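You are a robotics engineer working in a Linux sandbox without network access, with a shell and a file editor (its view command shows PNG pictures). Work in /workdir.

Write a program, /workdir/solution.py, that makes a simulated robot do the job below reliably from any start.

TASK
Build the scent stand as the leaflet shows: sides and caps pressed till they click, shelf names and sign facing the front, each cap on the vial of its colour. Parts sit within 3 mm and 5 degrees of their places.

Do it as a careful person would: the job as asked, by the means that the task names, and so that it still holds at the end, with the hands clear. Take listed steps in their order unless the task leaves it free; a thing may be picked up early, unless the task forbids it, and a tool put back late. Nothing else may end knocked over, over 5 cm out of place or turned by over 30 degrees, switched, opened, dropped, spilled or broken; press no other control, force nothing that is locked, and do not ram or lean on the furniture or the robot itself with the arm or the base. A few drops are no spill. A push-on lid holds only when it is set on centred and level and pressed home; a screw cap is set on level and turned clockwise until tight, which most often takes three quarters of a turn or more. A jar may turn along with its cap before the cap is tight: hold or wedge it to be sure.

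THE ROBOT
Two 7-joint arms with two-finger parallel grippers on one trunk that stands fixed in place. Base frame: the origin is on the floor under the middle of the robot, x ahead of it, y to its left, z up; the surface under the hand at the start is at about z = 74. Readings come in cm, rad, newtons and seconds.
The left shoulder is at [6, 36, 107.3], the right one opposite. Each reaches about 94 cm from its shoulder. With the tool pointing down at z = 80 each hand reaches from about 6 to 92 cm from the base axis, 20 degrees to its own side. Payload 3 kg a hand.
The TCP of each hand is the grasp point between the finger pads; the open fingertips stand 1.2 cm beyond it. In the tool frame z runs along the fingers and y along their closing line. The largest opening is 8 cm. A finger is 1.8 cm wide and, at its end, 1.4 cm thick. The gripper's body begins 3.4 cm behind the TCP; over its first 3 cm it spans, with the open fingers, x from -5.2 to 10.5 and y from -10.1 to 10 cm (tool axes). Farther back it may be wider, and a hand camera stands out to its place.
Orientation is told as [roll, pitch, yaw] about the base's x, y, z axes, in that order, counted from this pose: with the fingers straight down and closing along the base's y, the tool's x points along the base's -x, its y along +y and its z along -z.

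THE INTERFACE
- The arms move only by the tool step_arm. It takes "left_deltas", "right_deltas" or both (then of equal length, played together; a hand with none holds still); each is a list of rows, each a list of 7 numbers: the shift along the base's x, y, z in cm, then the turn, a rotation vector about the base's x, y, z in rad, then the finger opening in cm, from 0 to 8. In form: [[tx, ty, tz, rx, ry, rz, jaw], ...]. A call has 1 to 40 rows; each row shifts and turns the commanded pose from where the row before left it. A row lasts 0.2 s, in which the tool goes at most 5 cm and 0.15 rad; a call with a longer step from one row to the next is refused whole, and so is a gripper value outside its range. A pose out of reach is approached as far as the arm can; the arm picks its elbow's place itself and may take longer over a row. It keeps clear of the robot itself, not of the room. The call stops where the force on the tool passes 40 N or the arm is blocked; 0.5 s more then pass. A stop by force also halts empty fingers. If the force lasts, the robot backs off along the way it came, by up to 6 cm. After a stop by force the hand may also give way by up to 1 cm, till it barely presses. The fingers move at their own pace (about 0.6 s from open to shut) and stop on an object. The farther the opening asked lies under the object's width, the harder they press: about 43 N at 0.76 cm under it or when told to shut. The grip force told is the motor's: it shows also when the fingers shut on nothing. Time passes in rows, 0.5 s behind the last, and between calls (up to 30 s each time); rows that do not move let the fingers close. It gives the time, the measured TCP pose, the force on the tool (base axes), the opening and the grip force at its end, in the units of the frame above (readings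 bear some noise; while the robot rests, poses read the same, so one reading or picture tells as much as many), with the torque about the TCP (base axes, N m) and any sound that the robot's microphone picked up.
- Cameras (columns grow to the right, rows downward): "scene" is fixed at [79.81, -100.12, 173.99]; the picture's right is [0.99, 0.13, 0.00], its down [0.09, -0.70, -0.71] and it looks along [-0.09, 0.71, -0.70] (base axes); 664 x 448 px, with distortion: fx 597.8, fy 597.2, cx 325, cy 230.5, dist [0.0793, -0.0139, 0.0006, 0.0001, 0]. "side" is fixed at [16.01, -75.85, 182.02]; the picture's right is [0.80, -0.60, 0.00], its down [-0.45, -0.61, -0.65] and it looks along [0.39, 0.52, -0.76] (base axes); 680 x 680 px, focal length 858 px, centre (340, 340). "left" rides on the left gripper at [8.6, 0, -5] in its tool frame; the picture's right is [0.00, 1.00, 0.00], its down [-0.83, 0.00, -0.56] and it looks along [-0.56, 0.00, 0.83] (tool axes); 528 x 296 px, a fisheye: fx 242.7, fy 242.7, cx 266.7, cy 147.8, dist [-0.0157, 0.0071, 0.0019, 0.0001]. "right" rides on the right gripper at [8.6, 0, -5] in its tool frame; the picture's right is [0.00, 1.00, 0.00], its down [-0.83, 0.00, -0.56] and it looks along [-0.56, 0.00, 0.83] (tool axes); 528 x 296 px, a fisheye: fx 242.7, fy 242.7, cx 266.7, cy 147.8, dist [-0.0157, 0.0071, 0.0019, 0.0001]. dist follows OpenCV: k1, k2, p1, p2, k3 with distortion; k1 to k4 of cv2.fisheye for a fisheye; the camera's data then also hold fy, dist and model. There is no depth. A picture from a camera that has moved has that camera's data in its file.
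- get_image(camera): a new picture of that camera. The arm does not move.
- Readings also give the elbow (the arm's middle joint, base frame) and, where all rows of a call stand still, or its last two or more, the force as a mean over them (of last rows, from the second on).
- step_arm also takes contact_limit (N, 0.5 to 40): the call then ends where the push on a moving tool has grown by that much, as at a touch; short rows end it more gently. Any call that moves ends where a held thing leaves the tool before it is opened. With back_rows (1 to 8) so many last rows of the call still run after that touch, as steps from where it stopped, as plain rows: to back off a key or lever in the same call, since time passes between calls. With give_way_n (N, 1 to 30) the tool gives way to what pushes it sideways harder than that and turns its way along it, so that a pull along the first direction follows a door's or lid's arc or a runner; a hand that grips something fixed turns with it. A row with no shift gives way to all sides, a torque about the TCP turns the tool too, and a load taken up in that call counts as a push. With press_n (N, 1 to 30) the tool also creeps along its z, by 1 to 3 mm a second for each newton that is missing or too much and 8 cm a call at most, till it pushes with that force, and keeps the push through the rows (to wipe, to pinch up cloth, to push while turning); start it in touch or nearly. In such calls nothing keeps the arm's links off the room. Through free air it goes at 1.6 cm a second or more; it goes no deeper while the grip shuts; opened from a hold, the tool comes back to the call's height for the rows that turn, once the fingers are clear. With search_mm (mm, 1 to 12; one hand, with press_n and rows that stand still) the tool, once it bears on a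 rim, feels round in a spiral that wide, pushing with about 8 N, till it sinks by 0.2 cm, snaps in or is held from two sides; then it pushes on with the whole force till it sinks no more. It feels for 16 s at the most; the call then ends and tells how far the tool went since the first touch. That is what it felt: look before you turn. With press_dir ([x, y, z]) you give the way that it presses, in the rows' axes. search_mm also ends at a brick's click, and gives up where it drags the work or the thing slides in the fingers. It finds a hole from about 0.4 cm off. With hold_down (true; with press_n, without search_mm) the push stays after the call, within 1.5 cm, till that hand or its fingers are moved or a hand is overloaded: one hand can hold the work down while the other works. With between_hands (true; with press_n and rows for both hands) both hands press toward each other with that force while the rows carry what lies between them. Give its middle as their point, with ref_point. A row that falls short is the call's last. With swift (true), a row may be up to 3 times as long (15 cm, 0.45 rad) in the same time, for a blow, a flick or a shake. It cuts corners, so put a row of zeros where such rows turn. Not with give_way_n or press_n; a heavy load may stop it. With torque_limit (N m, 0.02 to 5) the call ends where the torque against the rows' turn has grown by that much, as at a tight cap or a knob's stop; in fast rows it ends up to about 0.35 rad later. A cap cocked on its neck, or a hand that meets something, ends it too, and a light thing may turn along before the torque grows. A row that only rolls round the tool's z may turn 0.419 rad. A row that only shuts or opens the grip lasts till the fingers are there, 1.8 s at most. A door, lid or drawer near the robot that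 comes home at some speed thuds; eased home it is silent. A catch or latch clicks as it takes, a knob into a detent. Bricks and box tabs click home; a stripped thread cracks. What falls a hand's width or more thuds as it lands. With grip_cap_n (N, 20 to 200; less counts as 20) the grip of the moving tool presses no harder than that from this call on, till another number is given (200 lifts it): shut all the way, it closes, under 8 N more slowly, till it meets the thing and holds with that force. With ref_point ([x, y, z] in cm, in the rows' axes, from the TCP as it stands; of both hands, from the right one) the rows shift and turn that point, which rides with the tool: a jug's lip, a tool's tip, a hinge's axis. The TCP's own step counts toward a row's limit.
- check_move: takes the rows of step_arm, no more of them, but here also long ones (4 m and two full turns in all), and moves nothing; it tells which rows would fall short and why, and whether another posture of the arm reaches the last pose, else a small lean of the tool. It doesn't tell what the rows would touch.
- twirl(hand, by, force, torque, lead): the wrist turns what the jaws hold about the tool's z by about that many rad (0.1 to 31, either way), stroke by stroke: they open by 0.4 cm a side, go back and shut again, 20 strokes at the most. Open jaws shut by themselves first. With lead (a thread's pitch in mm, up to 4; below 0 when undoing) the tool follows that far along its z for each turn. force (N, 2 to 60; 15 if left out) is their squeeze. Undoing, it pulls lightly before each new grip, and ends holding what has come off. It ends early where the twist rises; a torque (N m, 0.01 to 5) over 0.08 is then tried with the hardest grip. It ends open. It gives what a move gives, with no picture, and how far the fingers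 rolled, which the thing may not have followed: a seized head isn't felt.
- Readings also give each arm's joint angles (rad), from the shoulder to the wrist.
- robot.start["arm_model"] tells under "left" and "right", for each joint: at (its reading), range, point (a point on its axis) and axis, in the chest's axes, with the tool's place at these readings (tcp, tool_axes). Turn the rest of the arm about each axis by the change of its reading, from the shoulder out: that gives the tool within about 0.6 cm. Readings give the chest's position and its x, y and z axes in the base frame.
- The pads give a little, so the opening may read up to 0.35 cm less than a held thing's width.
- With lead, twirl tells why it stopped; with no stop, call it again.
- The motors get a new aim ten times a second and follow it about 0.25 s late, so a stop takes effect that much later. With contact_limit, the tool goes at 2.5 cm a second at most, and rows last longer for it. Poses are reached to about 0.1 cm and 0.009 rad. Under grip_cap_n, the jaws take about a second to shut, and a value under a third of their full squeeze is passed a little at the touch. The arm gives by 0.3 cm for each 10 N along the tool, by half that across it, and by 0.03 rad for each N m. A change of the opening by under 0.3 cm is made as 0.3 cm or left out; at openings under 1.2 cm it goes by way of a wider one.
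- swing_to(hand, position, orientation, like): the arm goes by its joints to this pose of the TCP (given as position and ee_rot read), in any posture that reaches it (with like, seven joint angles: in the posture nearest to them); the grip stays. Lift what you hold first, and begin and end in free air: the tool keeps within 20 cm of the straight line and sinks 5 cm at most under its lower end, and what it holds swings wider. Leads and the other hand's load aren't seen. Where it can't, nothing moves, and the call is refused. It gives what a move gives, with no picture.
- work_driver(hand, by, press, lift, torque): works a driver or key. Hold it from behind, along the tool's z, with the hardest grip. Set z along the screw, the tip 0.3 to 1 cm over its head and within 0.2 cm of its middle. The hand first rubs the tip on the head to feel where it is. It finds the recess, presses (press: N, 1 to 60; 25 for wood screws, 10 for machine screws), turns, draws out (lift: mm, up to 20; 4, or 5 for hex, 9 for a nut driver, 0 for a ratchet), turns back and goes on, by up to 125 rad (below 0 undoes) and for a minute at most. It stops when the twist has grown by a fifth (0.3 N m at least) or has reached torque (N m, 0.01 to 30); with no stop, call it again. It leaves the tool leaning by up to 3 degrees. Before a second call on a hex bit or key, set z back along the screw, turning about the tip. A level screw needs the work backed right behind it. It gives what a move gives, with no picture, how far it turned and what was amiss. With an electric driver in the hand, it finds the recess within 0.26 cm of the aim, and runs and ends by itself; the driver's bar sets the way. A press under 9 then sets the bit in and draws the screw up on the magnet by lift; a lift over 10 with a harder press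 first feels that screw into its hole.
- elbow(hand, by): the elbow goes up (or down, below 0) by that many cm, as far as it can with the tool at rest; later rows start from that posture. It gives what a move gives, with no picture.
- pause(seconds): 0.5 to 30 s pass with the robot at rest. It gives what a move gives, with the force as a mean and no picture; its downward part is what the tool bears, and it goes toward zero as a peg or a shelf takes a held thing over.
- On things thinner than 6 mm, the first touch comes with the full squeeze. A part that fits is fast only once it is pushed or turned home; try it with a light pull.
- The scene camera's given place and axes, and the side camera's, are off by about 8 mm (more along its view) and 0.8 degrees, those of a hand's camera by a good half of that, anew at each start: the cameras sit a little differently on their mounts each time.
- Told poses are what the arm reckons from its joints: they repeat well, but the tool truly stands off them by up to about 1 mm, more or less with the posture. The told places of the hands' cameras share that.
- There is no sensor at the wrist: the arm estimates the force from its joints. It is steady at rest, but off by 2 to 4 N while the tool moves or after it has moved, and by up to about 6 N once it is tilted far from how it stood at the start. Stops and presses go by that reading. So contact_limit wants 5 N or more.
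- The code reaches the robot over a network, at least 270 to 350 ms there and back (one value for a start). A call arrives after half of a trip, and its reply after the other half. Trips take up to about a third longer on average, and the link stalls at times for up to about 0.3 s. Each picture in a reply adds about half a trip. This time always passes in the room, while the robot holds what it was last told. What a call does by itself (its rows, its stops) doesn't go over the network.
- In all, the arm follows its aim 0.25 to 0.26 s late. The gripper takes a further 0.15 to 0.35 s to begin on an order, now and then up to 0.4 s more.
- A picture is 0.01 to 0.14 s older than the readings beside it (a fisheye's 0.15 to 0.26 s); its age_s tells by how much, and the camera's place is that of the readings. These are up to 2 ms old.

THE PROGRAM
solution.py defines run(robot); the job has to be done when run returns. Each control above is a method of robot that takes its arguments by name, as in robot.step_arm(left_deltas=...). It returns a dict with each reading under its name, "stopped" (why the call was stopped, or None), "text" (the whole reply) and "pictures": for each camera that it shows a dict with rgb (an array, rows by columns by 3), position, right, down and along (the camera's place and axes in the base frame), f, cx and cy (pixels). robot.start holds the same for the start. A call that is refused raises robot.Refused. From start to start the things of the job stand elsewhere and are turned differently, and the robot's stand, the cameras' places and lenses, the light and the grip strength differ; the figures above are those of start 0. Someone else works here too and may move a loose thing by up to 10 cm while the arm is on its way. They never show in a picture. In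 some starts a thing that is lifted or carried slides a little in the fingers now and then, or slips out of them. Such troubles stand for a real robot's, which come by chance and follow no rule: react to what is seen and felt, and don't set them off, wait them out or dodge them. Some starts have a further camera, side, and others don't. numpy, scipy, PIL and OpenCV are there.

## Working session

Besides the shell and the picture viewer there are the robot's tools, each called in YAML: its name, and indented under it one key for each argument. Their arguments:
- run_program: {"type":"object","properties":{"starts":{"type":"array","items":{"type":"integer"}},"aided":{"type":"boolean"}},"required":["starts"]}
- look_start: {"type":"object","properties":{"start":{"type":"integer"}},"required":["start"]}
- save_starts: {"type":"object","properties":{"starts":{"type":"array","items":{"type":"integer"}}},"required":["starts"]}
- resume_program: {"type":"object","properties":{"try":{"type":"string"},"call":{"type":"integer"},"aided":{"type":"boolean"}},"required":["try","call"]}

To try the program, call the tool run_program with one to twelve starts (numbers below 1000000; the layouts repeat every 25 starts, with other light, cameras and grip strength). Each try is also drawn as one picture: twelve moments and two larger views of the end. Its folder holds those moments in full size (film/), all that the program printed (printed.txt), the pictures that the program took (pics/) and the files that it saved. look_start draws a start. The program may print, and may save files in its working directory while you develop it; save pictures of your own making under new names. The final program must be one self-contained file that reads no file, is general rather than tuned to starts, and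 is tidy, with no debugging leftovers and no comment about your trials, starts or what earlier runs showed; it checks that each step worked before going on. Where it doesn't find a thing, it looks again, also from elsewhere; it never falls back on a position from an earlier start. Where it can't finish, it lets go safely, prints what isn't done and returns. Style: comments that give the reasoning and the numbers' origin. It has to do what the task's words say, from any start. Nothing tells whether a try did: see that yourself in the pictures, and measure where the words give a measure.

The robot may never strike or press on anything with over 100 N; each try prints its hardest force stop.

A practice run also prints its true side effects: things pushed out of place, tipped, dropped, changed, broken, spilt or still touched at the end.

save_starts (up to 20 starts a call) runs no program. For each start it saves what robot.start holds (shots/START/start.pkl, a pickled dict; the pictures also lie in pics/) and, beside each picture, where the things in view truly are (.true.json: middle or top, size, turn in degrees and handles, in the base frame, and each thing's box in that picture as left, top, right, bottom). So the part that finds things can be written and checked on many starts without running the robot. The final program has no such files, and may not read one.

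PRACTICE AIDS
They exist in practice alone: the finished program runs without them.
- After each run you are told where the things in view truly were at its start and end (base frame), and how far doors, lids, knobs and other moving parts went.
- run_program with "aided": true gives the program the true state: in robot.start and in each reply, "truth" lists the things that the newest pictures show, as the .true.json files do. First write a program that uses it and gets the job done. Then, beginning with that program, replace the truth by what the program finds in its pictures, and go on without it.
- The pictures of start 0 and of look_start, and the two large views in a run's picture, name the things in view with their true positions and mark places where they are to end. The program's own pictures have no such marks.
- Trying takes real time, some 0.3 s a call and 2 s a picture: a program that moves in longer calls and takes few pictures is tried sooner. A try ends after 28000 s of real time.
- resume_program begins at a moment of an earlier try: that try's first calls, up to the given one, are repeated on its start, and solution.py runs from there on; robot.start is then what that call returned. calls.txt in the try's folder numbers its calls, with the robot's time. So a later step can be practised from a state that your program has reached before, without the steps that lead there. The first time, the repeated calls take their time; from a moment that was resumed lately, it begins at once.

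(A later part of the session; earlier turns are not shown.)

```bash
cd /workdir && cat src/30_sight.py src/35_finder.py
```

```text
# ---------------------------------------------------------------------------
# Sight: pictures of the hand cameras, and fitting the parts' edges to them
# ---------------------------------------------------------------------------

# Tones of the parts, measured against the table's so that light and colour cast drop out: ranges of
# hue (degrees in the plane of log red/green and log blue/green), saturation (the distance in that
# plane) and log brightness.
TONES = {'red': ((-14, 10), (0.5, 2.0), (-2.0, 0.4)),
         'orange': ((-55, -21), (0.5, 1.6), (-1.9, 0.4)),
         'yellow': ((-98, -70), (0.45, 2.0), (-1.7, 0.7)),
         'green': ((-168, -112), (0.22, 1.5), (-2.1, 0.4)),
         'blue': ((102, 152), (0.28, 1.3), (-2.0, 0.4)),
         'purple': ((45, 85), (0.28, 1.3), (-1.9, 0.5)),
         'pink': ((0, 43), (0.16, 0.6), (-1.0, 0.8)),
         'brown': ((-46, -15), (0.17, 0.62), (-1.7, 0.0)),
         'beech': ((-72, -47), (0.17, 0.85), (-1.4, 0.6)),
         'glass': ((-45, 12), (0.25, 1.1), (-4.0, -1.2)),
         'cream': ((-200, 200), (-1, 0.22), (0.12, 2.0)),
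         'black': ((-200, 200), (-1, 0.2), (-4.0, -1.2)),
         'sheen': ((-200, 200), (-1, 0.14), (-4.0, -0.25))}  # black that mirrors the ceiling
TONE_BLUR = (8, 0.1, 0.12)  # the ranges fade out over this much

# All that the arms reach of the table.
AREA = np.array([[18.0, -66.0], [104.0, 66.0]])


def hue_of(tone):
    """A tone's direction in (log red/green, log blue/green, log brightness)."""
    return about('z', np.mean(TONES[tone][0]))[:, 0]


def plane(area, z, step):
    """A grid of points over an area, at one height."""
    x, y = np.meshgrid(*(np.arange(low, high + 1e-6, step) for low, high in area.T), indexing='ij')
    return np.stack([x, y, z + 0 * x], axis=-1)


def unhidden(eye, points, things):
    """Which points are seen from `eye` past all the things."""
    seen = np.ones(len(points), bool)
    sights = unit(points - eye)
    for thing in things:
        toward, into = thing.middle - eye, inverse(thing.pose)
        near = seen & (toward @ toward - np.maximum(sights @ toward, 0) ** 2 < thing.shape.radius ** 2)
        if near.any():
            seen[near] = ~thing.shape.hides(apply(into, eye), apply(into, points[near]))
    return seen


class View:
    """One picture of a hand camera."""

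    FIELD = 250  # px from the centre; beyond it the fisheye's picture darkens

    def __init__(self, arm, picture, tool, opening):
        self.arm, self.tool = arm, tool
        self.wobble = np.eye(4)  # error of this one reading of the arm's pose
        self.focal = np.array([picture['f'], picture['fy']])
        self.centre = np.array([picture['cx'], picture['cy']])
        self.distortion = [*picture['dist'][::-1], 1]
        self.rgb = cv2.GaussianBlur(picture['rgb'].astype(np.float32), (0, 0), 0.5)
        self.size = np.array(self.rgb.shape[1::-1])
        self.usable = np.zeros(self.rgb.shape[:2], np.uint8)
        cv2.circle(self.usable, tuple(int(c) for c in self.size // 2), self.FIELD, 1, -1)
        self.usable[:4] = self.usable[-4:] = 0
        for low, high in finger_boxes(opening):
            self.paint(self.usable, apply(tool, lattice(np.subtract(low, 0.1), np.add(high, 0.1), 1)), 0)
        self.likenesses = {}

    @property
    def camera(self):
        return self.tool @ self.arm.told_mount @ self.arm.mount @ self.wobble

    def project(self, points):
        local = apply(inverse(self.camera), points)
        radial = np.hypot(local[..., 0], local[..., 1]) + 1e-9
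        angle = np.minimum(np.arctan2(radial, local[..., 2]), 1.4)  # beyond this all is out of the picture
        scale = angle * np.polyval(self.distortion, angle ** 2) / radial
        return local[..., :2] * scale[..., None] * self.focal + self.centre

    def paint(self, image, points, value):
        """Fill the outline that a convex set of points has in the picture."""
        cv2.fillConvexPoly(image, cv2.convexHull(np.round(self.project(points)).astype(np.int32)), value)

    def covered(self, things):
        mask = np.zeros_like(self.usable)
        for thing in things:
            for corners in thing.shape.hulls:
                self.paint(mask, apply(thing.pose, corners), 1)
        return mask

    def at(self, image, pixels):
        """Values of an image at the nearest pixels; its border stands for all outside."""
        columns, rows = np.moveaxis(np.clip(np.round(pixels), 0, self.size - 1).astype(int), -1, 0)
        return image[rows, columns]

    @cached_property
    def logs(self):
        """Log red/green, log blue/green and log brightness; 10 levels are added to calm the dark."""
        red, green, blue = np.moveaxis(np.log(self.rgb + 10), 2, 0)
        return np.dstack([red - green, blue - green, np.log(self.rgb.mean(axis=2) + 10)])

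    @cached_property
    def tones(self):
        """Hue, saturation and brightness of each pixel, against the table's.

        The table is the commonest of the nearly grey colours.  Its brightness is taken locally, for the shadows.
        """
        inside = np.zeros_like(self.usable)
        self.paint(inside, plane(AREA * (1, 0.75) + [[12, 0], [-12, 0]], TABLE, 4).reshape(-1, 3), 1)
        inside &= self.usable
        chroma, bright = self.logs[..., :2], self.logs[..., 2]
        counts, reds, blues = np.histogram2d(*chroma[(inside > 0) & (bright > 4)].T, (24, 32), [[-0.12, 0.12], [-0.3, 0.02]])
        red, blue = np.unravel_index(ndimage.gaussian_filter(counts, 1.5).argmax(), counts.shape)
        chroma = chroma - np.float32([reds[red:red + 2].mean(), blues[blue:blue + 2].mean()])
        saturation = np.linalg.norm(chroma, axis=2)
        table = np.float32(inside * (saturation < 0.05) * (bright > 3.8)) + 1e-6
        usual = np.average(bright, weights=table)
        local = (cv2.blur(table * bright, (91, 91)) + 0.02 * usual) / (cv2.blur(table, (91, 91)) + 0.02)
        return np.degrees(np.arctan2(chroma[..., 1], chroma[..., 0])), saturation, bright - local

    @cached_property
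    def plain(self):
        """Pixels that are grey and even, like the bare table."""
        _, saturation, bright = self.tones
        spread = cv2.morphologyEx(cv2.GaussianBlur(bright, (0, 0), 0.8), cv2.MORPH_GRADIENT, np.ones((5, 5), np.uint8))
        return (cv2.blur(saturation, (3, 3)) < 0.08) & (spread < 0.2) & (bright > -0.9)

    def likeness(self, tone):
        """How well each pixel has one of the TONES, from 0 to 1."""
        if tone not in self.likenesses:
            self.likenesses[tone] = np.prod([np.clip(0.5 + np.minimum(value - low, high - value) / blur, 0, 1)
                                             for value, (low, high), blur in zip(self.tones, TONES[tone], TONE_BLUR)], axis=0)
        return self.likenesses[tone]

    def shows(self, points, things):
        """Which points are in the picture, with neither the fingers nor one of the things before them."""
        shown = self.at(self.usable, self.project(points)) > 0
        shown[shown] = unhidden(self.camera[:3, 3], points[shown], things)
        return shown

    def edge_samples(self, things):
        """Points on the things' visible edges that have no parallel edge so near that the two would blur.

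        Gives the points, the edges' normals in the picture, and the index of each point's thing.
        """
        parts = []
        for index, thing in enumerate(things):
            points, tangents, numbers = thing.shape.outline(apply(inverse(thing.pose), self.camera[:3, 3]))
            parts.append((apply(thing.pose, points), tangents @ thing.pose[:3, :3].T, numbers + 1000 * index))
        points, tangents, numbers = (np.concatenate(part) for part in zip(*parts))
        shown = self.shows(points, things)
        points, tangents, numbers = points[shown], tangents[shown], numbers[shown]
        pixels = self.project(points)
        normals = unit(self.project(points + 0.01 * tangents) - pixels)[:, ::-1] * (-1, 1)
        first, second = cKDTree(pixels).query_pairs(6, output_type='ndarray').T
        close = ((numbers[first] != numbers[second])
                 & (np.abs((normals[first] * normals[second]).sum(axis=1)) > 0.8)
                 & (np.abs(((pixels[first] - pixels[second]) * normals[first]).sum(axis=1)) < 2.5))
        alone = np.ones(len(points), bool)
        alone[first[close]] = alone[second[close]] = False
        return points[alone], normals[alone], numbers[alone] // 1000

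    def edge_offsets(self, points, normals, reach):
        """How far along its normal the picture's edge lies from each point (px), and a weight from 0 to 1."""
        steps = np.arange(-reach - 1.5, reach + 1.51, 0.5)
        line = self.project(points)[:, None] + normals[:, None] * steps[:, None]
        profile = 0
        for aside in (-1, 0, 1):
            where = (line + aside * normals[:, None, ::-1] * (-1, 1)).astype(np.float32)
            profile = profile + cv2.remap(self.rgb, where[..., 0], where[..., 1], cv2.INTER_CUBIC) / 3
        slope, steps = np.linalg.norm(profile[:, 4:] - profile[:, :-4], axis=2) / 2, steps[3:-3]
        before, here, after = slope[:, :-2], slope[:, 1:-1], slope[:, 2:]
        peaks = here * (here >= before) * (here > after)
        best = np.arange(len(points)), np.argmax(peaks * np.exp(-(steps / reach) ** 2), axis=1)
        between = 0.25 * (before - after) / np.minimum(before - 2 * here + after, -1e-6)
        # Grain gives slopes of up to 3 levels a pixel; a clear edge has 15 or more.
        return (steps + np.clip(between, -0.5, 0.5))[best], np.clip((peaks[best] - 3) / 12, 0, 1)

    def pull(self, points, normals):
        """How each point's picture moves along its normal as the point moves along x, y and z (px/cm)."""
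        moved = self.project(points[:, None] + 0.01 * np.eye(3)) - self.project(points)[:, None]
        return (moved * normals[:, None]).sum(axis=2) / 0.01


def twist(values):
    return pose(values[:3], turn(values[3:]))


def leverage(pull, points, frame):
    """Change of the edge offsets with the shift and turn of a frame that carries the points."""
    return np.c_[pull @ frame[:3, :3], np.cross(points - frame[:3, 3], pull) @ frame[:3, :3]]


class Body:
    """Things that move as one in a fit, and how far they may: shifts (cm) and turns (rad) in a frame."""

    def __init__(self, things, slack, frame=None):
        self.things, self.slack = things, np.array(slack, float)
        self.frame = pose(things[0].middle) if frame is None else frame
        self.moved = np.zeros(6)
        self.support = self.samples = 0  # share of the edge samples that met an edge, and their number
        self.weakest = 0                 # that share among the edges that pin it down in its least sure direction

    def move(self, values):
        motion = self.frame @ twist(values) @ inverse(self.frame)
        for thing in self.things:
            thing.pose = motion @ thing.pose
        self.frame, self.moved = motion @ self.frame, self.moved + values

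    def rate(self, met, change):
        """A plank that has moved along its length still meets most edges, so each direction is rated too."""
        self.samples, self.support = len(met), met.sum() / max(len(met), 1)
        across = unit(change[:, :3]) @ np.array([turn(UP * angle)[0] for angle in np.radians(range(0, 180, 10))]).T
        self.weakest = ((met @ across ** 2 + 1) / ((across ** 2).sum(axis=0) + 1)).min()


MOUNT_SLACK = np.repeat([0.5, 0.01], 3)     # as the robot's description gives it
WOBBLE_SLACK = np.repeat([0.04, 0.0015], 3)


def as_values(matrix):
    return np.r_[matrix[:3, 3], turn_between(np.eye(4), matrix)]


def fit(views, bodies, things, reaches, calibrate=False):
    """Move the bodies till their edges lie on the pictures' edges.

    `things` are all that may be in view.  Each round looks for edges within one of `reaches` (px).
    With `calibrate`, the cameras' mounts are fitted too.
    """
    arms = list({view.arm: None for view in views}) if calibrate else []
    wobbling = views if len(views) > 1 else []
    slack = np.concatenate([body.slack for body in bodies] + [MOUNT_SLACK] * len(arms) + [WOBBLE_SLACK] * len(wobbling))
    block = {item: slice(6 * k, 6 * k + 6) for k, item in enumerate(bodies + arms + wobbling)}
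    owner = np.array([next((k for k, body in enumerate(bodies) if thing in body.things), -1) for thing in things])
    for reach in reaches:
        rows = []
        for view in views:
            points, normals, index = view.edge_samples(things)
            points, normals, owners = (values[owner[index] >= 0] for values in (points, normals, owner[index]))
            if not len(points):
                continue
            pull = view.pull(points, normals)
            change = np.zeros((len(points), len(slack)))
            for k in np.unique(owners):
                change[owners == k, block[bodies[k]]] = leverage(pull[owners == k], points[owners == k], bodies[k].frame)
            for item in {view, view.arm} & block.keys():
                change[:, block[item]] = -leverage(pull, points, view.camera)
            rows.append((change, *view.edge_offsets(points, normals, reach), owners))
        if not rows:
            return
        change, offsets, strengths, owners = (np.concatenate(part) for part in zip(*rows))
        gone = np.concatenate([body.moved for body in bodies] + [as_values(arm.mount) for arm in arms]
                              + [as_values(view.wobble) for view in wobbling])
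        step = np.zeros(len(slack))
        for _ in range(5):  # least squares, reweighted so that stray edges count for little
            errors = offsets - change @ step
            weighted = change.T * (strengths / (1 + (errors / (0.3 * reach)) ** 2) ** 2)
            step = np.linalg.solve(weighted @ change + np.diag(slack ** -2), weighted @ offsets - gone / slack ** 2)
        for k, body in enumerate(bodies):
            body.move(step[block[body]])
            body.rate(((np.abs(errors) < 1) & (strengths > 0.1))[owners == k], change[owners == k, block[body]])
        for arm in arms:
            arm.mount = arm.mount @ twist(step[block[arm]])
        for view in wobbling:
            view.wobble = view.wobble @ twist(step[block[view]])


# ---------------------------------------------------------------------------
# Finding the parts
# ---------------------------------------------------------------------------

class Room:
    """What the pictures show besides the kit: where the table is, and what else stands on it."""

    HEIGHTS = np.arange(1.5, 21, 1.5)  # above the table; higher up the gripper is clear of all

    def __init__(self, views):
        self.grid = plane(AREA, TABLE, 1)
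        votes = np.array([self.votes(view, view.plain, self.grid) for view in views]).sum(axis=0)
        patches, _ = ndimage.label(ndimage.binary_opening(votes[0] > 0.55 * votes[1], np.ones((3, 3))))
        largest = patches == np.argmax(np.bincount(patches.ravel())[1:]) + 1
        table = np.zeros(largest.shape, np.uint8)
        cv2.fillConvexPoly(table, cv2.convexHull(np.argwhere(largest)[:, ::-1].astype(np.int32)), 1)
        table = np.maximum.accumulate(table, axis=0)  # things hide its back, which is out of reach
        self.inland = ndimage.distance_transform_edt(np.pad(table, ((1, 0), (0, 0))))[1:]
        self.cells = self.grid[self.inland > 5][:, None] + self.HEIGHTS[:, None] * UP
        self.counts = np.zeros((2, *self.cells.shape[:2]), int)
        self.clutter = self.grid[..., 2].copy()  # height of what is not of the kit

    @staticmethod
    def votes(view, mask, points):
        pixels = view.project(points)
        seen = view.at(view.usable, pixels) > 0
        return np.array([seen & (view.at(mask, pixels) > 0), seen])

    def over_table(self, points, margin=2):
        cells = np.clip(np.round(points[..., :2] - AREA[0]).astype(int), 0, np.array(self.inland.shape) - 1)
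        return self.inland[cells[..., 0], cells[..., 1]] > margin

    def carve(self, views, things):
        """Space is empty where the bare table or a part of the kit is seen through it."""
        for view in views:
            kit = cv2.dilate(view.covered(things), np.ones((7, 7)))
            clear = cv2.morphologyEx(kit | view.plain, cv2.MORPH_CLOSE, np.ones((3, 3)))
            self.counts += self.votes(view, cv2.erode(clear, np.ones((5, 5))), self.cells)
        clear, seen = self.counts
        filled = (seen > 0) & (clear < np.minimum(2, 0.5 * seen))
        filled = np.minimum.accumulate(filled, axis=1)  # nothing floats
        self.clutter[self.inland > 5] = TABLE + (filled * self.HEIGHTS).max(axis=1)


ON_TABLE = (1.0, 1.0, 0.005, 0.0005, 0.0005, 0.1)  # slack of a thing that rests flat
ANY_WAY = (1.0, 1.0, 1.0, 0.2, 0.2, 0.2)


class Tint:
    """For each cell of a space, how much it has a shape's colour in the views.

    Every point inside a solid has its colour from wherever it is seen, and points around it do not.
    """

    STEP = 0.5
    TRIALS, CLIMBERS, ROUNDS = 24000, 240, 14  # enough that several trials land within 25 degrees of any pose

    def __init__(self, shape, views, room, others, area, heights):
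        self.shape, self.random = shape, np.random.default_rng(0)
        self.grid = np.stack([plane(area, z, self.STEP) for z in np.arange(*heights, self.STEP) + self.STEP / 2], axis=2)
        total, seen = 0, 0.5
        for view in views:
            image = np.max([view.likeness(tone) * (1 if tone == shape.tone else 0.5) for tone in set(shape.tones)], axis=0)
            pixels = view.project(self.grid)
            usable = view.at(view.usable > view.covered([other for other in others if other.shape.tone == shape.tone]), pixels)
            total, seen = total + usable * view.at(image, pixels), seen + usable
        self.values = total / seen * room.over_table(self.grid)
        probes = self.random.uniform(shape.low - 2, shape.high + 2, (20000, 3))
        distances, count = shape.distance(probes), int(40 + 6 * shape.radius)
        self.inside, self.around = probes[distances < 0][:count], probes[(distances > 0.5) & (distances < 1.8)][:count]

    def match(self, poses):
        inside, around = (ndimage.map_coordinates(self.values, ((carried(poses, points) - self.grid[0, 0, 0]) / self.STEP).T,
                                                  order=1, mode='grid-constant').mean(axis=0) for points in (self.inside, self.around))
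        return inside - 0.8 * around

    def shaken(self, poses, shift, swing, freedom):
        """The poses, each moved at random about the shape's middle, in the ways that `freedom` allows."""
        steps = self.random.normal(size=(len(poses), 6)) * np.repeat([shift, swing], 3) * freedom
        middles = poses[:, :3, :3] @ self.shape.middle + poses[:, :3, 3]
        poses = poses.copy()
        poses[:, :3, :3] = Rotation.from_rotvec(steps[:, 3:]).as_matrix() @ poses[:, :3, :3]
        poses[:, :3, 3] = middles + steps[:, :3] - poses[:, :3, :3] @ self.shape.middle
        return poses

    def guesses(self, rest, count):
        """The best few distinct poses: moved level from `rest`, or if that is None, lying in any way.

        Trials are laid on the most tinted cells, and the best of them climb by ever smaller random steps.
        """
        freedom = np.ones(6) if rest is None else np.array([1, 1, 0, 0, 0, 1])
        poses = self.shaken(np.tile(pose() if rest is None else rest, (self.TRIALS, 1, 1)), 0, 10, freedom)
        weights = self.values.ravel() ** 4 + 1e-12
        cells = self.random.choice(self.grid.reshape(-1, 3), self.TRIALS, p=weights / weights.sum())
        anchors = np.einsum('nij,nj->ni', poses[:, :3, :3], self.random.choice(self.inside, self.TRIALS)) + poses[:, :3, 3]
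        poses[:, :3, 3] += (cells - anchors) * freedom[:3]
        matches = self.match(poses)
        # Each 3 cm square sends only its best few, so that one large patch of colour does not take all places.
        order = np.argsort(-matches)
        _, square = np.unique((poses[order, :2, :3] @ self.shape.middle + poses[order, :2, 3]) // 3, axis=0, return_inverse=True)
        poses = poses[order[np.sort(np.concatenate([np.flatnonzero(square == k)[:20] for k in range(square.max() + 1)]))][:self.CLIMBERS]]
        for size in np.geomspace(1, 0.12, self.ROUNDS):
            brood = np.array([poses] + [self.shaken(poses, size * min(1.2, 0.3 * self.shape.radius), 0.25 * size, freedom) for _ in range(10)])
            matches = self.match(brood.reshape(-1, 4, 4)).reshape(len(brood), -1)
            poses, matches = brood[matches.argmax(axis=0), np.arange(len(poses))], matches.max(axis=0)
        kept = []
        for guess in poses[np.argsort(-matches)][:np.sum(matches > 0.05)]:
            if len(kept) < count and all(self.shape.distance(apply(inverse(other) @ guess, self.inside)).max() > 0.06 * self.shape.radius + 0.3
                                         for other in kept):
                kept.append(guess)
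        return kept


def colour_match(thing, views, things):
    """The share of a thing's visible skin that has its colour."""
    shape = thing.shape
    coloured = shape.tones == shape.tone
    points, normals = apply(thing.pose, shape.skin[coloured]), shape.normals[coloured] @ thing.pose[:3, :3].T
    total, weights = 0, 1e-6
    for view in views:
        toward = view.camera[:3, 3] - points
        facing = (unit(toward) * normals).sum(axis=1)
        shown = facing > 0.3
        shown[shown] = view.shows(points[shown], things)
        # Each point counts by its size in the picture; tops count most, as they have the best light.
        weight = facing / (toward ** 2).sum(axis=1) * (1 + 3 * np.maximum(normals[:, 2], 0))
        total += weight[shown] @ view.at(view.likeness(shape.tone), view.project(points[shown]))
        weights += weight[shown].sum()
    return total / weights


def shown_share(thing, views, things):
    """The largest share of a thing's skin that one of the views shows; a free view shows about half."""
    skin = apply(thing.pose, thing.shape.skin + 0.05 * thing.shape.normals)
    return max(view.shows(skin, things).mean() for view in views)


def overlap(thing, others):
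    """Whether a thing lies inside one of the others, by more than a fit could be off."""
    core = apply(thing.pose, thing.shape.skin - 0.35 * thing.shape.normals)
    return any((other.shape.distance(apply(inverse(other.pose), core)) < -0.2).mean() > 0.08 for other in others)


def flips(thing, axes='xyz'):
    """A thing's pose, and that pose turned over about each of its own axes: the outline hardly changes."""
    middle = pose(thing.shape.skin.mean(axis=0))
    axes = [] if thing.kind == 'side' else set(axes) & set('x' if thing.round else 'xyz')
    return [thing.pose] + [thing.pose @ middle @ pose(axes=about(axis, 180)) @ inverse(middle) for axis in sorted(axes)]


def quality(thing, views, others, slack):
    """Fit a thing to the views, and tell how well its edges and colour bear its pose out, from 0 to 1."""
    body, things = Body([thing], slack), others + [thing]
    fit(views, [body], things, (8, 5, 3))
    if overlap(thing, others) or apply(thing.pose, thing.shape.skin)[:, 2].min() < TABLE - 0.4:
        return 0
    return body.support * body.samples / (body.samples + 8) * np.sqrt(colour_match(thing, views, things))


def search(thing, views, room, others, area, rest=None, hints=()):
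    """Set a thing's pose to the best that colours and edges give, and return its quality.

    It stands as in `rest`, or if that is None, it may lie in any way.  The poses in `hints` are tried too.
    """
    heights = (TABLE, TABLE + 20) if rest is None else np.sort(apply(rest, [thing.shape.low, thing.shape.high])[:, 2])
    trials = []
    for thing.pose in Tint(thing.shape, views, room, others, area, heights).guesses(rest, 5 if rest is not None else 7) + list(hints):
        if rest is not None:
            trials.append((quality(thing, views, others, ON_TABLE), thing.pose))
            continue
        for thing.pose in flips(thing, '' if thing.shape.mark else 'x'):
            trials.append((0.9 * quality(thing, views, others, ANY_WAY), thing.pose))
            # Lying flat on the table is the likelier, and a pose with fewer unknowns the more exact.
            flat = shifted(resting(thing.shape, thing.pose[:3, :3]), thing.middle * (1, 1, 0))
            if abs(apply(flat, thing.shape.middle)[2] - thing.middle[2]) < 0.7:
                thing.pose = flat
                trials.append((quality(thing, views, others, ON_TABLE), thing.pose))
    best, thing.pose = max(trials, key=lambda trial: trial[0], default=(0, None))
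    return best


def mark_evidence(thing, views, things):
    """Above 0 if a thing's mark is where its pose puts it, below 0 if that face is blank; a good view counts 1."""
    normal, ink, blank, colour = thing.shape.mark
    evidence = 0
    for view in views:
        toward = view.camera[:3, 3] - apply(thing.pose, ink.mean(axis=0))
        sharpness = unit(toward) @ thing.pose[:3, :3] @ normal * view.focal[0] / np.linalg.norm(toward)  # px/cm
        patches = [apply(thing.pose, points) for points in (ink, blank)]
        shown = [view.shows(points, things) for points in patches]
        if sharpness > 2 and min(part.mean() for part in shown) > 0.6:
            image = cv2.blur(view.logs @ np.float32(colour), (2, 2))
            inked, plain = (np.median(view.at(image, view.project(points[part]))) for points, part in zip(patches, shown))
            # A blank face gives up to 0.1, a mark from 0.27 on.
            evidence += np.clip((inked - plain - 0.18) / 0.12, -1, 1) * min(sharpness / 4.5, 1.3) ** 2
    return evidence


HELD_SLACK = (0.04, 0.03, 0.5, 0.01, 0.03, 0.015)  # flat pads let a thing slide down, and swing about the closing line


def held_pose(thing, view, things):
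    """Where a thing truly is in the fingers that see it, and the share of its edges that bear this out.

    It may have slid between the pads, so the fit starts from many such slides.  The pose that it had
    is preferred a little, and kept unless the fit moves the thing by more than its own error.
    """
    before, best = thing.pose, (-1, None, 0)
    level = unit(np.cross(view.tool[:3, 1], UP - 0.01 * view.tool[:3, 2]))
    frame = pose(view.tool[:3, 3], np.c_[level, view.tool[:3, 1], np.cross(level, view.tool[:3, 1])])
    for drop, swing in itertools.product((0, 0.4, 0.8, 1.2), (0, -0.1, 0.1, -0.2, 0.2)):
        thing.pose = frame @ twist([0, 0, -drop, 0, swing, 0]) @ inverse(frame) @ before
        body = Body([thing], HELD_SLACK, frame)
        fit([view], [body], things, (9, 5, 3))
        gone = np.linalg.norm(apply(thing.pose, thing.shape.skin) - apply(before, thing.shape.skin), axis=1).mean()
        merit = (body.support + body.weakest) / 2 * body.samples / (body.samples + 5) - 0.25 * np.sqrt(gone)
        best = max(best, (merit, thing.pose if gone > 0.3 else before, body.support), key=lambda option: option[0])
    thing.pose = before
    return best[1:]
```

```bash
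cd /workdir && cat src/50_arm.py src/60_planner.py
```

```text
# ---------------------------------------------------------------------------
# The arms
# ---------------------------------------------------------------------------

class Trouble(Exception):
    """A step did not work; the message says how."""


class Link:
    """The robot, with its latest readings."""

    def __init__(self, robot):
        self.robot = robot
        self.readings = robot.start
        self.clicks = 0  # how many replies have told of one

    def call(self, control, **arguments):
        try:
            self.readings = getattr(self.robot, control)(**arguments)
        except self.robot.Refused as refusal:
            raise Trouble(f'the robot refused a move ({refusal})')
        self.clicks += any(line.startswith('heard') and 'snap' in line for line in self.readings['text'].splitlines())
        return self.readings


# The distance from shoulder to wrist (cm); the tool's roll on the last joint (rad); how far the tool is bent
# under the forearm (0 to 1); and the forearm's frame: at the wrist, x along it, y along the wrist's hinge.
Posture = namedtuple('Posture', 'span roll crook forearm')


class Arm:
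    """One arm: what it can reach, and straight moves of its tool."""

    ROW_SHIFT, ROW_TURN = 4.5, 0.14  # per row; the robot allows 5 cm and 0.15 rad
    ROWS = 40                        # per call

    def __init__(self, link, side):
        self.link, self.side = link, side
        self.sign = 1 if side == 'left' else -1
        self.aim, self.jaw = self.pose, 8.0  # as last commanded
        self.load = self.hold = self.grip = None  # what the hand holds, its pose in the tool frame, and the Grip
        self.strained = False                # whether a push has left the commanded pose off the tool's
        start = link.robot.start
        picture = start['pictures'][side]
        axes = Rotation.from_matrix(np.c_[picture['right'], picture['down'], picture['along']]).as_matrix()
        self.told_mount = inverse(self.pose) @ pose(picture['position'], axes)
        self.sight = unit(self.told_mount[:3, 2] - 0.1 * self.told_mount[:3, 1])  # a little away from the fingers
        self.mount = np.eye(4)  # where the camera truly sits, seen from its told place
        model = start['arm_model'][side]
        points, axes = np.array(model['point']), np.array(model['axis'])
        self.usual_joints = model['at']
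        self.shoulder = points[0] + start['chest position']
        self.upper = np.linalg.norm(points[3] - points[0])
        self.fore = np.linalg.norm(points[4] - points[3])
        # The forearm's roll axis passes the elbow at an angle.
        self.fore_skew = np.arccos(abs(unit(points[4] - points[3]) @ axes[4]))
        told = np.array(model['tool_axes'])
        hand = told @ (np.array(model['tcp']) - points[4])  # from the wrist to the TCP, in tool axes
        self.hand_length, self.hand_offset = hand[2], np.hypot(*hand[:2])
        # The roll is the angle, about the tool's z, from the wrist's offset to the tool's -x.
        roll = np.arctan2(hand[1], -hand[0])
        sense = np.sign(axes[6] @ told[2])
        self.roll_range = np.sort(roll + sense * (np.array(model['range'][6]) - model['at'][6]))

    def reading(self, name):
        return self.link.readings[f'{self.side}_{name}']

    @property
    def pose(self):
        return pose(self.reading('position'), Rotation.from_euler('xyz', self.reading('ee_rot')).as_matrix() @ FINGERS_DOWN)

    def posture(self, poses):
        """The elbow-up posture for each of an array of tool poses."""
        x, y, z, tcp = (poses[..., :3, k] for k in range(4))
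        along = unit(tcp - self.shoulder) - 0.3 * UP
        for _ in range(6):  # the wrist's place and the forearm's direction depend on each other
            offset = unit(along - z * (along * z).sum(axis=-1, keepdims=True))
            wrist = tcp - self.hand_length * z - self.hand_offset * offset
            span = np.linalg.norm(wrist - self.shoulder, axis=-1, keepdims=True)
            outward = (wrist - self.shoulder) / span
            upward = unit(UP - outward * outward[..., 2:])
            droop = np.arccos(np.clip((span ** 2 + self.fore ** 2 - self.upper ** 2) / (2 * span * self.fore), -1, 1))
            along = outward * np.cos(droop + self.fore_skew) - upward * np.sin(droop + self.fore_skew)
        roll = np.arctan2((offset * y).sum(axis=-1), -(offset * x).sum(axis=-1))
        middle = self.roll_range.mean()
        roll = middle + (roll - middle + np.pi) % (2 * np.pi) - np.pi
        beside = np.cross(upward, outward)
        crook = (z * np.cross(beside, along)).sum(axis=-1) + 0.4 * np.abs((z * beside).sum(axis=-1))
        hinge, forearm = unit(np.cross(along, z)), poses.copy()
        forearm[..., :3, :] = np.stack([along, hinge, np.cross(along, hinge), wrist], axis=-1)
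        return Posture(span[..., 0], roll, crook, forearm)

    def ease(self, poses):
        """How well each tool pose is within the arm's range: below 0 it is not, from 1 on with ease."""
        posture = self.posture(poses)
        to_stop = np.minimum(posture.roll - self.roll_range[0], self.roll_range[1] - posture.roll)
        return np.min([(self.upper + self.fore - posture.span - 0.6) / 3,  # a stretched arm is neither accurate nor fast
                       (posture.span - 27) / 8,                            # nor can it fold up further
                       (to_stop - 0.1) / 0.3,
                       (posture.crook - 0.2) / 0.2], axis=0)               # a wrist that gets straight flips over

    def way(self, start, end):
        """Poses along the straight way between two, as a function of the fraction gone, and the turn on it.

        The tool rolls the way round that keeps the last joint off its stops.
        """
        swing = swing_between(start[:3, 2], end[:3, 2])
        rest = (turn(swing) @ start[:3, :3]).T @ end[:3, :3]
        spin = np.arctan2(rest[1, 0], rest[0, 0])

        def at(fraction):
            axes = turn(swing * fraction) @ start[:3, :3] @ turn(UP * spin * fraction)
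            return pose(start[:3, 3] + fraction * (end[:3, 3] - start[:3, 3]), axes)

        rolls = self.posture(np.array([at(fraction) for fraction in np.linspace(0, 1, 9)])).roll
        spin += rolls[-1] - np.unwrap(rolls)[-1]
        return at, np.hypot(np.linalg.norm(swing), spin)

    def rows_to(self, waypoints, pace):
        """Rows that take the commanded pose through the waypoints, easing in and out."""
        legs, start = [], self.aim
        for end in waypoints:
            at, angle = self.way(start, end)
            length = np.linalg.norm(end[:3, 3] - start[:3, 3])
            if length > 0.02 or angle > 0.001:
                legs.append((at, max(length / (pace * self.ROW_SHIFT), angle / self.ROW_TURN)))
                start = end
        poses = [self.aim]
        for at, length in legs:
            count = int(np.ceil(length)) + (length > 2)
            weights = np.ones(count)
            if length > 2:
                weights[[0, -1]] = 0.5
            poses += [at(fraction) for fraction in np.cumsum(weights) / weights.sum()]
        return [[*(end[:3, 3] - start[:3, 3]), *turn_between(start, end), self.jaw]
                for start, end in zip(poses, poses[1:])], poses[1:]

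    def step(self, rows, **options):
        rows = [[float(value) for value in row] for row in rows]
        reply = self.link.call('step_arm', **{self.side + '_deltas': rows}, **options)
        if reply['stopped']:
            self.aim = self.pose
        return reply

    def go(self, *waypoints, pace=1.0, **options):
        """Move through the waypoints; return why the robot stopped short, or None."""
        rows, poses = self.rows_to(waypoints, pace)
        for first in range(0, len(rows), self.ROWS):
            stopped = self.step(rows[first:first + self.ROWS], **options)['stopped']
            if stopped:
                return stopped
            self.aim = poses[min(first + self.ROWS, len(rows)) - 1]
            # Out of reach is no stop to the robot.  A light touch bends the arm by less than this.
            if np.linalg.norm(self.pose[:3, 3] - self.aim[:3, 3]) > 0.8 or np.linalg.norm(turn_between(self.aim, self.pose)) > 0.07:
                self.aim, self.strained = self.pose, True
                return 'fell short'
        return None

    def take_bearings(self):
        """In free air the tool is where it was told to be, so its reading corrects what the rows have summed up.

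        A single reading is off by the 0.1 cm and 0.009 rad to which poses are reached: it counts by half.
        """
        shift, swing = self.pose[:3, 3] - self.aim[:3, 3], turn_between(self.aim, self.pose)
        share = 0.5 if np.linalg.norm(shift) < 0.2 and np.linalg.norm(swing) < 0.015 else 1
        self.aim = pose(self.aim[:3, 3] + share * shift, turn(share * swing) @ self.aim[:3, :3])

    def check_load(self):
        """Fingers that have shut further than the pads give have lost what they held."""
        if self.reading('opening') < self.grip.width - 0.8:
            lost, self.load = self.load, None
            raise Trouble(f'the {lost.name} slipped out of the fingers')

    def set_jaw(self, *openings):
        """Bring the fingers to each opening in turn, and give the one that they come to."""
        self.jaw = openings[-1]
        self.step([[0] * 6 + [opening] for opening in openings])
        return self.reading('opening')

    def press(self, force, rows, **options):
        """Push straight down with a force (N) for some rows."""
        self.strained = True
        self.step([[0] * 6 + [self.jaw]] * rows, press_n=force, press_dir=[0, 0, -1], **options)

    def swing(self, goal, like):
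        """Go by the joints, in the posture nearest to the joint angles `like`."""
        angles = Rotation.from_matrix(goal[:3, :3] @ FINGERS_DOWN).as_euler('xyz')
        stopped = self.link.call('swing_to', hand=self.side, position=goal[:3, 3].tolist(),
                                 orientation=angles.tolist(), like=list(like))['stopped']
        self.aim, self.strained = self.pose if stopped else goal, False

    def relax(self):
        """A push leaves the commanded pose up to 2 cm beyond the tool's: command the pose that it has."""
        if self.strained:
            self.swing(shifted(self.pose, 0.1 * UP), self.reading('joint angles'))

    def way_out(self, tool):
        """Poses that draw the tool away from the other hand: back, and then off to its own side."""
        return np.array([shifted(backed(tool, 10), (0, self.sign * aside, 0)) for aside in (0, 5, 10, 15, 20)])

    def looking(self, eye, heading, lean):
        """The tool pose that puts the hand camera at `eye`."""
        axes = tool_axes(heading, lean)
        return pose(eye - axes @ self.told_mount[:3, 3], axes)


# ---------------------------------------------------------------------------
# Planning: which hand takes a part how, and the way there
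# ---------------------------------------------------------------------------

class Relief:
    """The height of the highest thing over each spot.  What clears it can also come straight down."""

    STEP = 0.2
    TILE = lattice((-0.3, -0.3, 0), (0.3, 0.3, 0), 1)  # fills the space between skin samples

    def __init__(self, room, things):
        size = np.round((AREA[1] - AREA[0]) / self.STEP).astype(int) + 1
        heights = np.zeros(size, np.float32)
        solids = []
        for thing in things:
            if np.abs(thing.pose[2, :3]).max() > 0.99:
                solids += [apply(thing.pose, corners) for corners in thing.shape.hulls]
            else:  # it slopes
                solids += list(apply(thing.pose, thing.shape.skin)[:, None] + self.TILE)
        for solid in sorted(solids, key=lambda solid: solid[:, 2].max()):
            outline = np.round((solid[:, :2] - AREA[0]) / self.STEP).astype(np.int32)[:, ::-1]
            cv2.fillConvexPoly(heights, cv2.convexHull(outline), float(solid[:, 2].max()))
        clutter = cv2.resize(np.float32(room.clutter), tuple(size[::-1]), interpolation=cv2.INTER_NEAREST)
        self.grown = {0: np.maximum(heights, clutter * (clutter > TABLE))}

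    def cells(self, points):
        cells = np.clip(((points[..., :2] - AREA[0]) / self.STEP + 0.5).astype(int), 0, np.array(self.grown[0].shape) - 1)
        return cells[..., 0], cells[..., 1]

    def shortfall(self, points, margin):
        """How far each set of points must rise to keep `margin` beside things and half of it above them."""
        if margin not in self.grown:
            width = 2 * int(np.ceil(margin / self.STEP - 0.3)) + 1
            disc = cv2.getStructuringElement(cv2.MORPH_ELLIPSE, (width, width))
            self.grown[margin] = cv2.dilate(self.grown[0], disc) + margin / 2
        return (self.grown[margin][self.cells(points)] - points[..., 2]).max(axis=-1)

    def room_for(self, points, margins):
        """For each set of points, the share of the margins that it keeps."""
        kept = np.ones(len(points), bool)
        share = np.zeros(len(points))
        for margin in margins:
            kept[kept] = self.shortfall(points[kept], margin) < 0
            share += kept / len(margins)
        return share

    def distance_to(self, height):
        """For each spot, how far it is from anything that reaches above a height."""
        return ndimage.distance_transform_edt(self.grown[0] <= height) * self.STEP


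# For each arm and grip: the best tool pose; its score, which is the tightest of its margins, below 0 if there
# is no such pose and 1 if all are ample; and its merit, which also tells ample ones apart.
Stances = namedtuple('Stances', 'tools scores merits')
# An arm takes a part with a grip at the tool pose `pick` and brings the tool to `place`, and so the part to
# `goal`.  If there is a `second` grip, the other hand takes it over there.
Plan = namedtuple('Plan', 'score arm grip pick place goal second', defaults=(None, None))


class Planner:
    FINGER_MARGINS = (0.15, 0.35, 0.55)       # the fingers' shape is known well,
    BODY_MARGINS = (0.2, 0.4, 0.6, 1.0, 1.6)  # the body's and the forearm's less so
    TRAVEL_MARGIN = 3.0
    TRAVEL_FLOOR = TABLE + VIAL_HEIGHT + 1  # clears a vial that someone has moved into the way
    STEEPEST = 56  # degrees from the vertical; beyond it the gripper's body meets the table
    STAGE = np.array([[30, -40], [70, 40]])  # where parts may be set down: both hands reach most of it
    MEETING = np.array([50, 0, 115])         # where parts change hands: a gripper's width above the finished stand

    def __init__(self, arms, room):
        self.arms, self.room = arms, room
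        self.shunned = []  # tool poses at which something went wrong

    def stances(self, thing, others, grips):
        spins = np.array([pose(axes=about('z', spin)) for spin in (range(0, 360, 15) if thing.round else [0])])
        tools = thing.pose @ spins @ np.array([grip.tool for grip in grips])[:, None]
        tilt = tilt_of(-tools[..., :3, 2])
        # The fingers close level, as far as the part lets them: a round one always does, to within half a spin.
        worth = (tilt < self.STEEPEST) & (np.abs(tools[..., 2, 1]) < (0.13 if thing.round else 0.63))
        eases, rooms = np.full((2, len(self.arms), *worth.shape), -1.0)
        for ease, arm in zip(eases, self.arms):
            ease[worth] = np.minimum(arm.ease(tools[worth]), arm.ease(tools[worth] + pose(5 * UP, np.zeros((3, 3)))))
        worth &= eases.max(axis=0) > 0
        openings = np.array([grip.opening for grip in grips])[:, None]
        around, with_thing = Relief(self.room, others), Relief(self.room, others + [thing])
        for opening in np.unique(openings[worth.any(axis=1)]):
            these = worth & (openings == opening)
            fingers, body = carried(tools[these], finger_points(opening)), carried(tools[these], BODY_POINTS)
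            share = np.minimum(around.room_for(fingers, self.FINGER_MARGINS), with_thing.room_for(body, self.BODY_MARGINS))
            rooms[:, these] = share * (fingers[..., 2].min(axis=1) > TABLE + 0.17) * (body[..., 2].min(axis=1) > TABLE + 0.3)
        for room, ease, arm in zip(rooms, eases, self.arms):
            these = (room > 0) & (ease > 0)
            forearm = carried(arm.posture(tools[these]).forearm, FOREARM_POINTS)
            share = with_thing.room_for(forearm, self.BODY_MARGINS) * (forearm[..., 2].min(axis=1) > TABLE + 1)
            room[these] = np.minimum(room[these], share)
        scores = np.minimum(np.minimum(eases, 1), rooms)
        merits = np.where(scores > 0, scores + 0.1 * np.minimum(eases, 2) + 0.1 * rooms - 0.3 * (tilt / 60) ** 2, -np.inf)
        for shunned in self.shunned:  # what is in the way there may be unknown, so another stance is tried first
            merits -= 0.6 * ((np.linalg.norm((tools - shunned)[..., :2, 3], axis=-1) < 3)
                             & (np.linalg.norm((tools - shunned)[..., :3, :3], axis=(-2, -1)) < 0.7))
        best = (*np.indices(merits.shape[:2]), merits.argmax(axis=2))
        return Stances(tools[best[1:]], scores[best], merits[best])

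    def join(self, grips, picks, places, goal):
        """The best plan in which one arm keeps one grip from pick to place, or None."""
        scores = np.minimum(picks.scores, places.scores)
        if scores.max(initial=0) <= 0:
            return None
        merits = scores + picks.merits + places.merits - [2 * grip.flaw for grip in grips]
        best = np.unravel_index(merits.argmax(), merits.shape)
        return Plan(scores[best], self.arms[best[0]], grips[best[1]], picks.tools[best], places.tools[best], goal)

    def homeward(self, thing, others):
        """A function that gives the best plan from any pose of a thing to its home; only firm grips will do."""
        grips = [grip for grip in grips_for(thing.at(thing.home)) if grip.flaw < 0.8]
        places = self.stances(thing.at(thing.home), others, grips)
        if places.scores.max() <= 0:
            return lambda start: None
        grips, places = self.feasible(grips, places)
        return lambda start: self.join(grips, self.stances(thing.at(start), others, grips), places, thing.home)

    @staticmethod
    def feasible(grips, stances):
        kept = np.flatnonzero(stances.scores.max(axis=0) > 0)
        return [grips[k] for k in kept], Stances(*(values[:, kept] for values in stances))

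    def picks(self, thing, others):
        """The grips with which a thing can be taken where it is, and their stances."""
        grips = grips_for(thing)
        return self.feasible(grips, self.stances(thing, others, grips))

    def holding(self, arm):
        """The same for a thing that an arm holds already."""
        scores = np.array([[1 if other is arm else -np.inf] for other in self.arms])
        return [arm.grip._replace(tool=inverse(arm.hold))], Stances(np.array([[arm.aim]] * 2), scores, scores)

    def staging(self, thing, others, grips, picks, axes=np.eye(3), others_then=None):
        """The best plan to set a thing down on a free spot, resting as in `axes`; or None.

        With `others_then`, it must be able to go home from there among those things.
        """
        rest = resting(thing.shape, axes)
        if not any(tilt_of(-rest[:3, :3] @ grip.tool[:3, 2]) < self.STEEPEST or thing.round for grip in grips):
            return None
        relief = Relief(self.room, others + (others_then or []) + [thing])
        yaws = [0] if thing.round and rest[2, 2] > 0.9 else range(0, 360, 45)
        spots = np.array([pose(spot, about('z', yaw)) @ rest for spot in plane(self.STAGE, 0, 2.5).reshape(-1, 3) for yaw in yaws])
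        feet = carried(spots, thing.shape.skin[::7])
        free, open_air = (relief.distance_to(height)[relief.cells(feet)].min(axis=1) for height in (TABLE, TABLE + 5))
        fits = (free > 2) & self.room.over_table(feet, 4).all(axis=1)
        # Roomy spots first, and of those the ones in front of the robot and near the thing's home.
        cost = (np.linalg.norm(spots[:, :2, 3] - (thing.home[:2, 3] + (40, 0)) / 2, axis=1) / 4
                - np.minimum(free, 5) - np.minimum(open_air, 12) / 2)
        onward = others_then and self.homeward(thing, others_then)
        best = None
        for count, spot in enumerate(spots[fits][np.argsort(cost[fits])][:200:3]):
            legs = [self.join(grips, picks, self.stances(thing.at(spot), others, grips), spot)]
            legs += [onward(spot)] if onward and legs[0] else []
            if all(legs) and (best is None or min(leg.score for leg in legs) > best.score):
                best = legs[0]._replace(score=min(leg.score for leg in legs))
            if best and best.score > 0.75 - 0.02 * count:  # the longer the search, the less is asked
                break
        return best

    def hand_over(self, thing, grips, picks):
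        """The best plan to pass a thing to the other hand so that this can stand it upright; or None."""
        if not grips:
            return None
        upright = resting(thing.shape, np.eye(3))
        seconds = [grip._replace(tool=pose(axes=about('z', spin)) @ grip.tool) for grip in plain_grips(thing.shape)
                   if tilt_of(-grip.tool[:3, 2]) < 41 and abs(grip.tool[2, 1]) < 0.1
                   and apply(upright @ grip.tool, finger_points(grip.opening))[:, 2].min() > TABLE + 0.2
                   and apply(upright @ grip.tool, BODY_POINTS)[:, 2].min() > TABLE + 1
                   for spin in (range(0, 360, 15) if thing.round else [0])]
        firsts = np.argwhere(picks.scores > 0)
        tools = inverse(thing.pose) @ picks.tools[tuple(firsts.T)]
        facing = -tools[:, :3, 2] @ np.array([grip.tool[:3, 2] for grip in seconds]).T
        merits = ((picks.merits[tuple(firsts.T)] - [grips[k].flaw for k in firsts[:, 1]])[:, None]
                  - [grip.flaw + (tilt_of(-grip.tool[:3, 2]) / 60) ** 2 for grip in seconds] + np.minimum(facing, 0.6))
        pairs = np.argwhere(facing > 0.15)  # hands less than 100 degrees apart bring the forearms too near
        # Neighbouring pairs fail alike, so chance spreads the trials, the better pairs tending to come first.
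        order = np.argsort(-merits[tuple(pairs.T)] - np.random.default_rng(0).gumbel(0, 0.12, len(pairs)))
        for first, second in pairs[order[:1500]]:
            (arm, index), grip = firsts[first], seconds[second]
            hands = (tools[first], grips[index]), (grip.tool, grip)
            if all(self.apart(*one, other[1], [backed(other[0], by) for by in (0, 2, 5, 10)]) for one, other in (hands, hands[::-1])):
                goal = self.meeting(thing, self.arms[::1 - 2 * arm], hands)
                if goal is not None:
                    return Plan(picks.scores[arm, index], self.arms[arm], grips[index], picks.tools[arm, index],
                                goal @ tools[first], goal, grip)
        return None

    @staticmethod
    def apart(tool, grip, other_grip, other_tools):
        """Whether an open gripper, at each of `other_tools`, keeps clear of one that is shut with `grip` at `tool`."""
        frames = inverse(tool) @ np.array(other_tools)
        # Both arms are good to 0.1 cm; the bodies' shapes are known less well than the fingers'.
        for points, margin in ((finger_points(other_grip.opening), 0.3), (BODY_POINTS, 1.0)):
            points = carried(frames, points)
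            if any(box_distance(points, *box).min() < max(margin, least)
                   for boxes, least in ((finger_boxes(grip.width), 0), (BODY_BOXES, 0.7)) for box in boxes):
                return False
        return True

    def meeting(self, thing, arms, hands):
        """The pose in which two arms best hold a thing between them, each coming from its own side; or None."""
        goals = np.tile(np.eye(4), (1500, 1, 1))
        goals[:, :3, :3] = Rotation.random(len(goals), 0).as_matrix()
        goals[:, :3, 3] = self.MEETING - goals[:, :3, :3] @ thing.shape.middle
        merits = np.min([np.minimum(arm.ease(goals @ tool), -3 * arm.sign * (goals @ tool)[:, 1, 2] - 1)
                         for arm, (tool, _) in zip(arms, hands)], axis=0)
        for goal in goals[np.argsort(-merits)[:min(6, np.sum(merits > 0.4))]]:
            ways = [arm.way_out(goal @ tool) for arm, (tool, _) in zip(arms, hands)]
            if all(arm.ease(way).min() > 0.3 and self.apart(goal @ other[0], other[1], own[1], way)
                   for arm, way, own, other in zip(arms, ways, hands, hands[::-1])):
                return goal
        return None

    @staticmethod
    def bulk(arm, tools, load=np.zeros((0, 3)), opening=8.0):
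        """Points of gripper, load and forearm, for each of an array of tool poses."""
        return np.hstack([carried(tools, np.vstack([BODY_POINTS, finger_points(opening), load])),
                          carried(arm.posture(tools).forearm, FOREARM_POINTS)])

    def route(self, arm, goal, things, load):
        """Waypoints that take the tool over everything to `goal`, or to as near above it as is clear.

        Where a leaning tool would straighten the wrist on the way, it is carried pointing down.
        """
        relief, at, routes = Relief(self.room, things), arm.way(arm.aim, goal)[0], []
        for fractions in ((), (0.5,), (0.2, 0.8)):
            stops = [pose(tool[:3, 3], turn(swing_between(tool[:3, 2], -UP)) @ tool[:3, :3]) for tool in map(at, fractions)]
            waypoints, ease = [arm.aim], 0
            for stop in stops + [goal]:
                corners, tools = self.leg(arm, waypoints[-1], stop, relief, load)
                waypoints, ease = waypoints + corners, min(ease, arm.ease(tools).min())
            if ease > -0.1:
                return waypoints
            routes.append((ease - 0.1 * len(stops), waypoints))
        return max(routes, key=lambda route: route[0])[1]

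    def leg(self, arm, start, end, relief, load):
        """The corners of a taut string over all that is in the way, and the poses along it."""
        tools = np.array(list(map(arm.way(start, end)[0], np.linspace(0, 1, 41))))
        points = self.bulk(arm, tools, load, arm.jaw)
        rise = np.maximum(relief.shortfall(points, self.TRAVEL_MARGIN), self.TRAVEL_FLOOR - points[..., 2].min(axis=1))
        heights = tools[:, 2, 3] + np.maximum(rise, 0)
        corners = [0]
        while corners[-1] < len(tools) - 1:
            rest = heights[corners[-1] + 1:] - heights[corners[-1]]
            slopes = rest / np.arange(1, len(rest) + 1)
            corners.append(corners[-1] + 1 + np.flatnonzero(slopes > slopes.max() - 0.03)[-1])
        tools[:, 2, 3] = np.interp(range(len(tools)), corners, heights[corners])
        return list(tools[corners]), tools

    def viewpoint(self, points, things, arms, distances, normal, unlike):
        """The arm and tool pose that see some points best: near, unhidden, and face on to `normal`; or None.

        The view is kept apart from the earlier views in `unlike`.
        """
        middle, relief = points.mean(axis=0), Relief(self.room, things)
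        best = 0, None
        for arm in arms:
            tools = np.array([arm.looking(middle - distance * tool_axes(heading, lean) @ arm.sight, heading, lean)
                              for heading in range(0, 360, 20) for lean in (-25, -10, 5, 20) for distance in distances])
            tools = tools[arm.ease(tools) > 0.5]
            bulk = self.bulk(arm, tools)
            for tool in tools[(relief.shortfall(bulk, self.TRAVEL_MARGIN) < 0) & (bulk[..., 2].min(axis=1) > self.TRAVEL_FLOOR)]:
                eye = apply(tool, arm.told_mount[:3, 3])
                merit = (1 if normal is None else unit(eye - middle) @ normal) / np.linalg.norm(eye - middle)
                for view in unlike:
                    merit *= min(1, np.linalg.norm(turn_between(view.tool, tool)) / 1.8 + 0.05)
                if merit > best[0]:
                    merit *= 0.05 + 0.95 * unhidden(eye, points, things).mean() ** 2
                    best = max(best, (merit, (arm, tool)), key=lambda option: option[0])
        return best[1]
```

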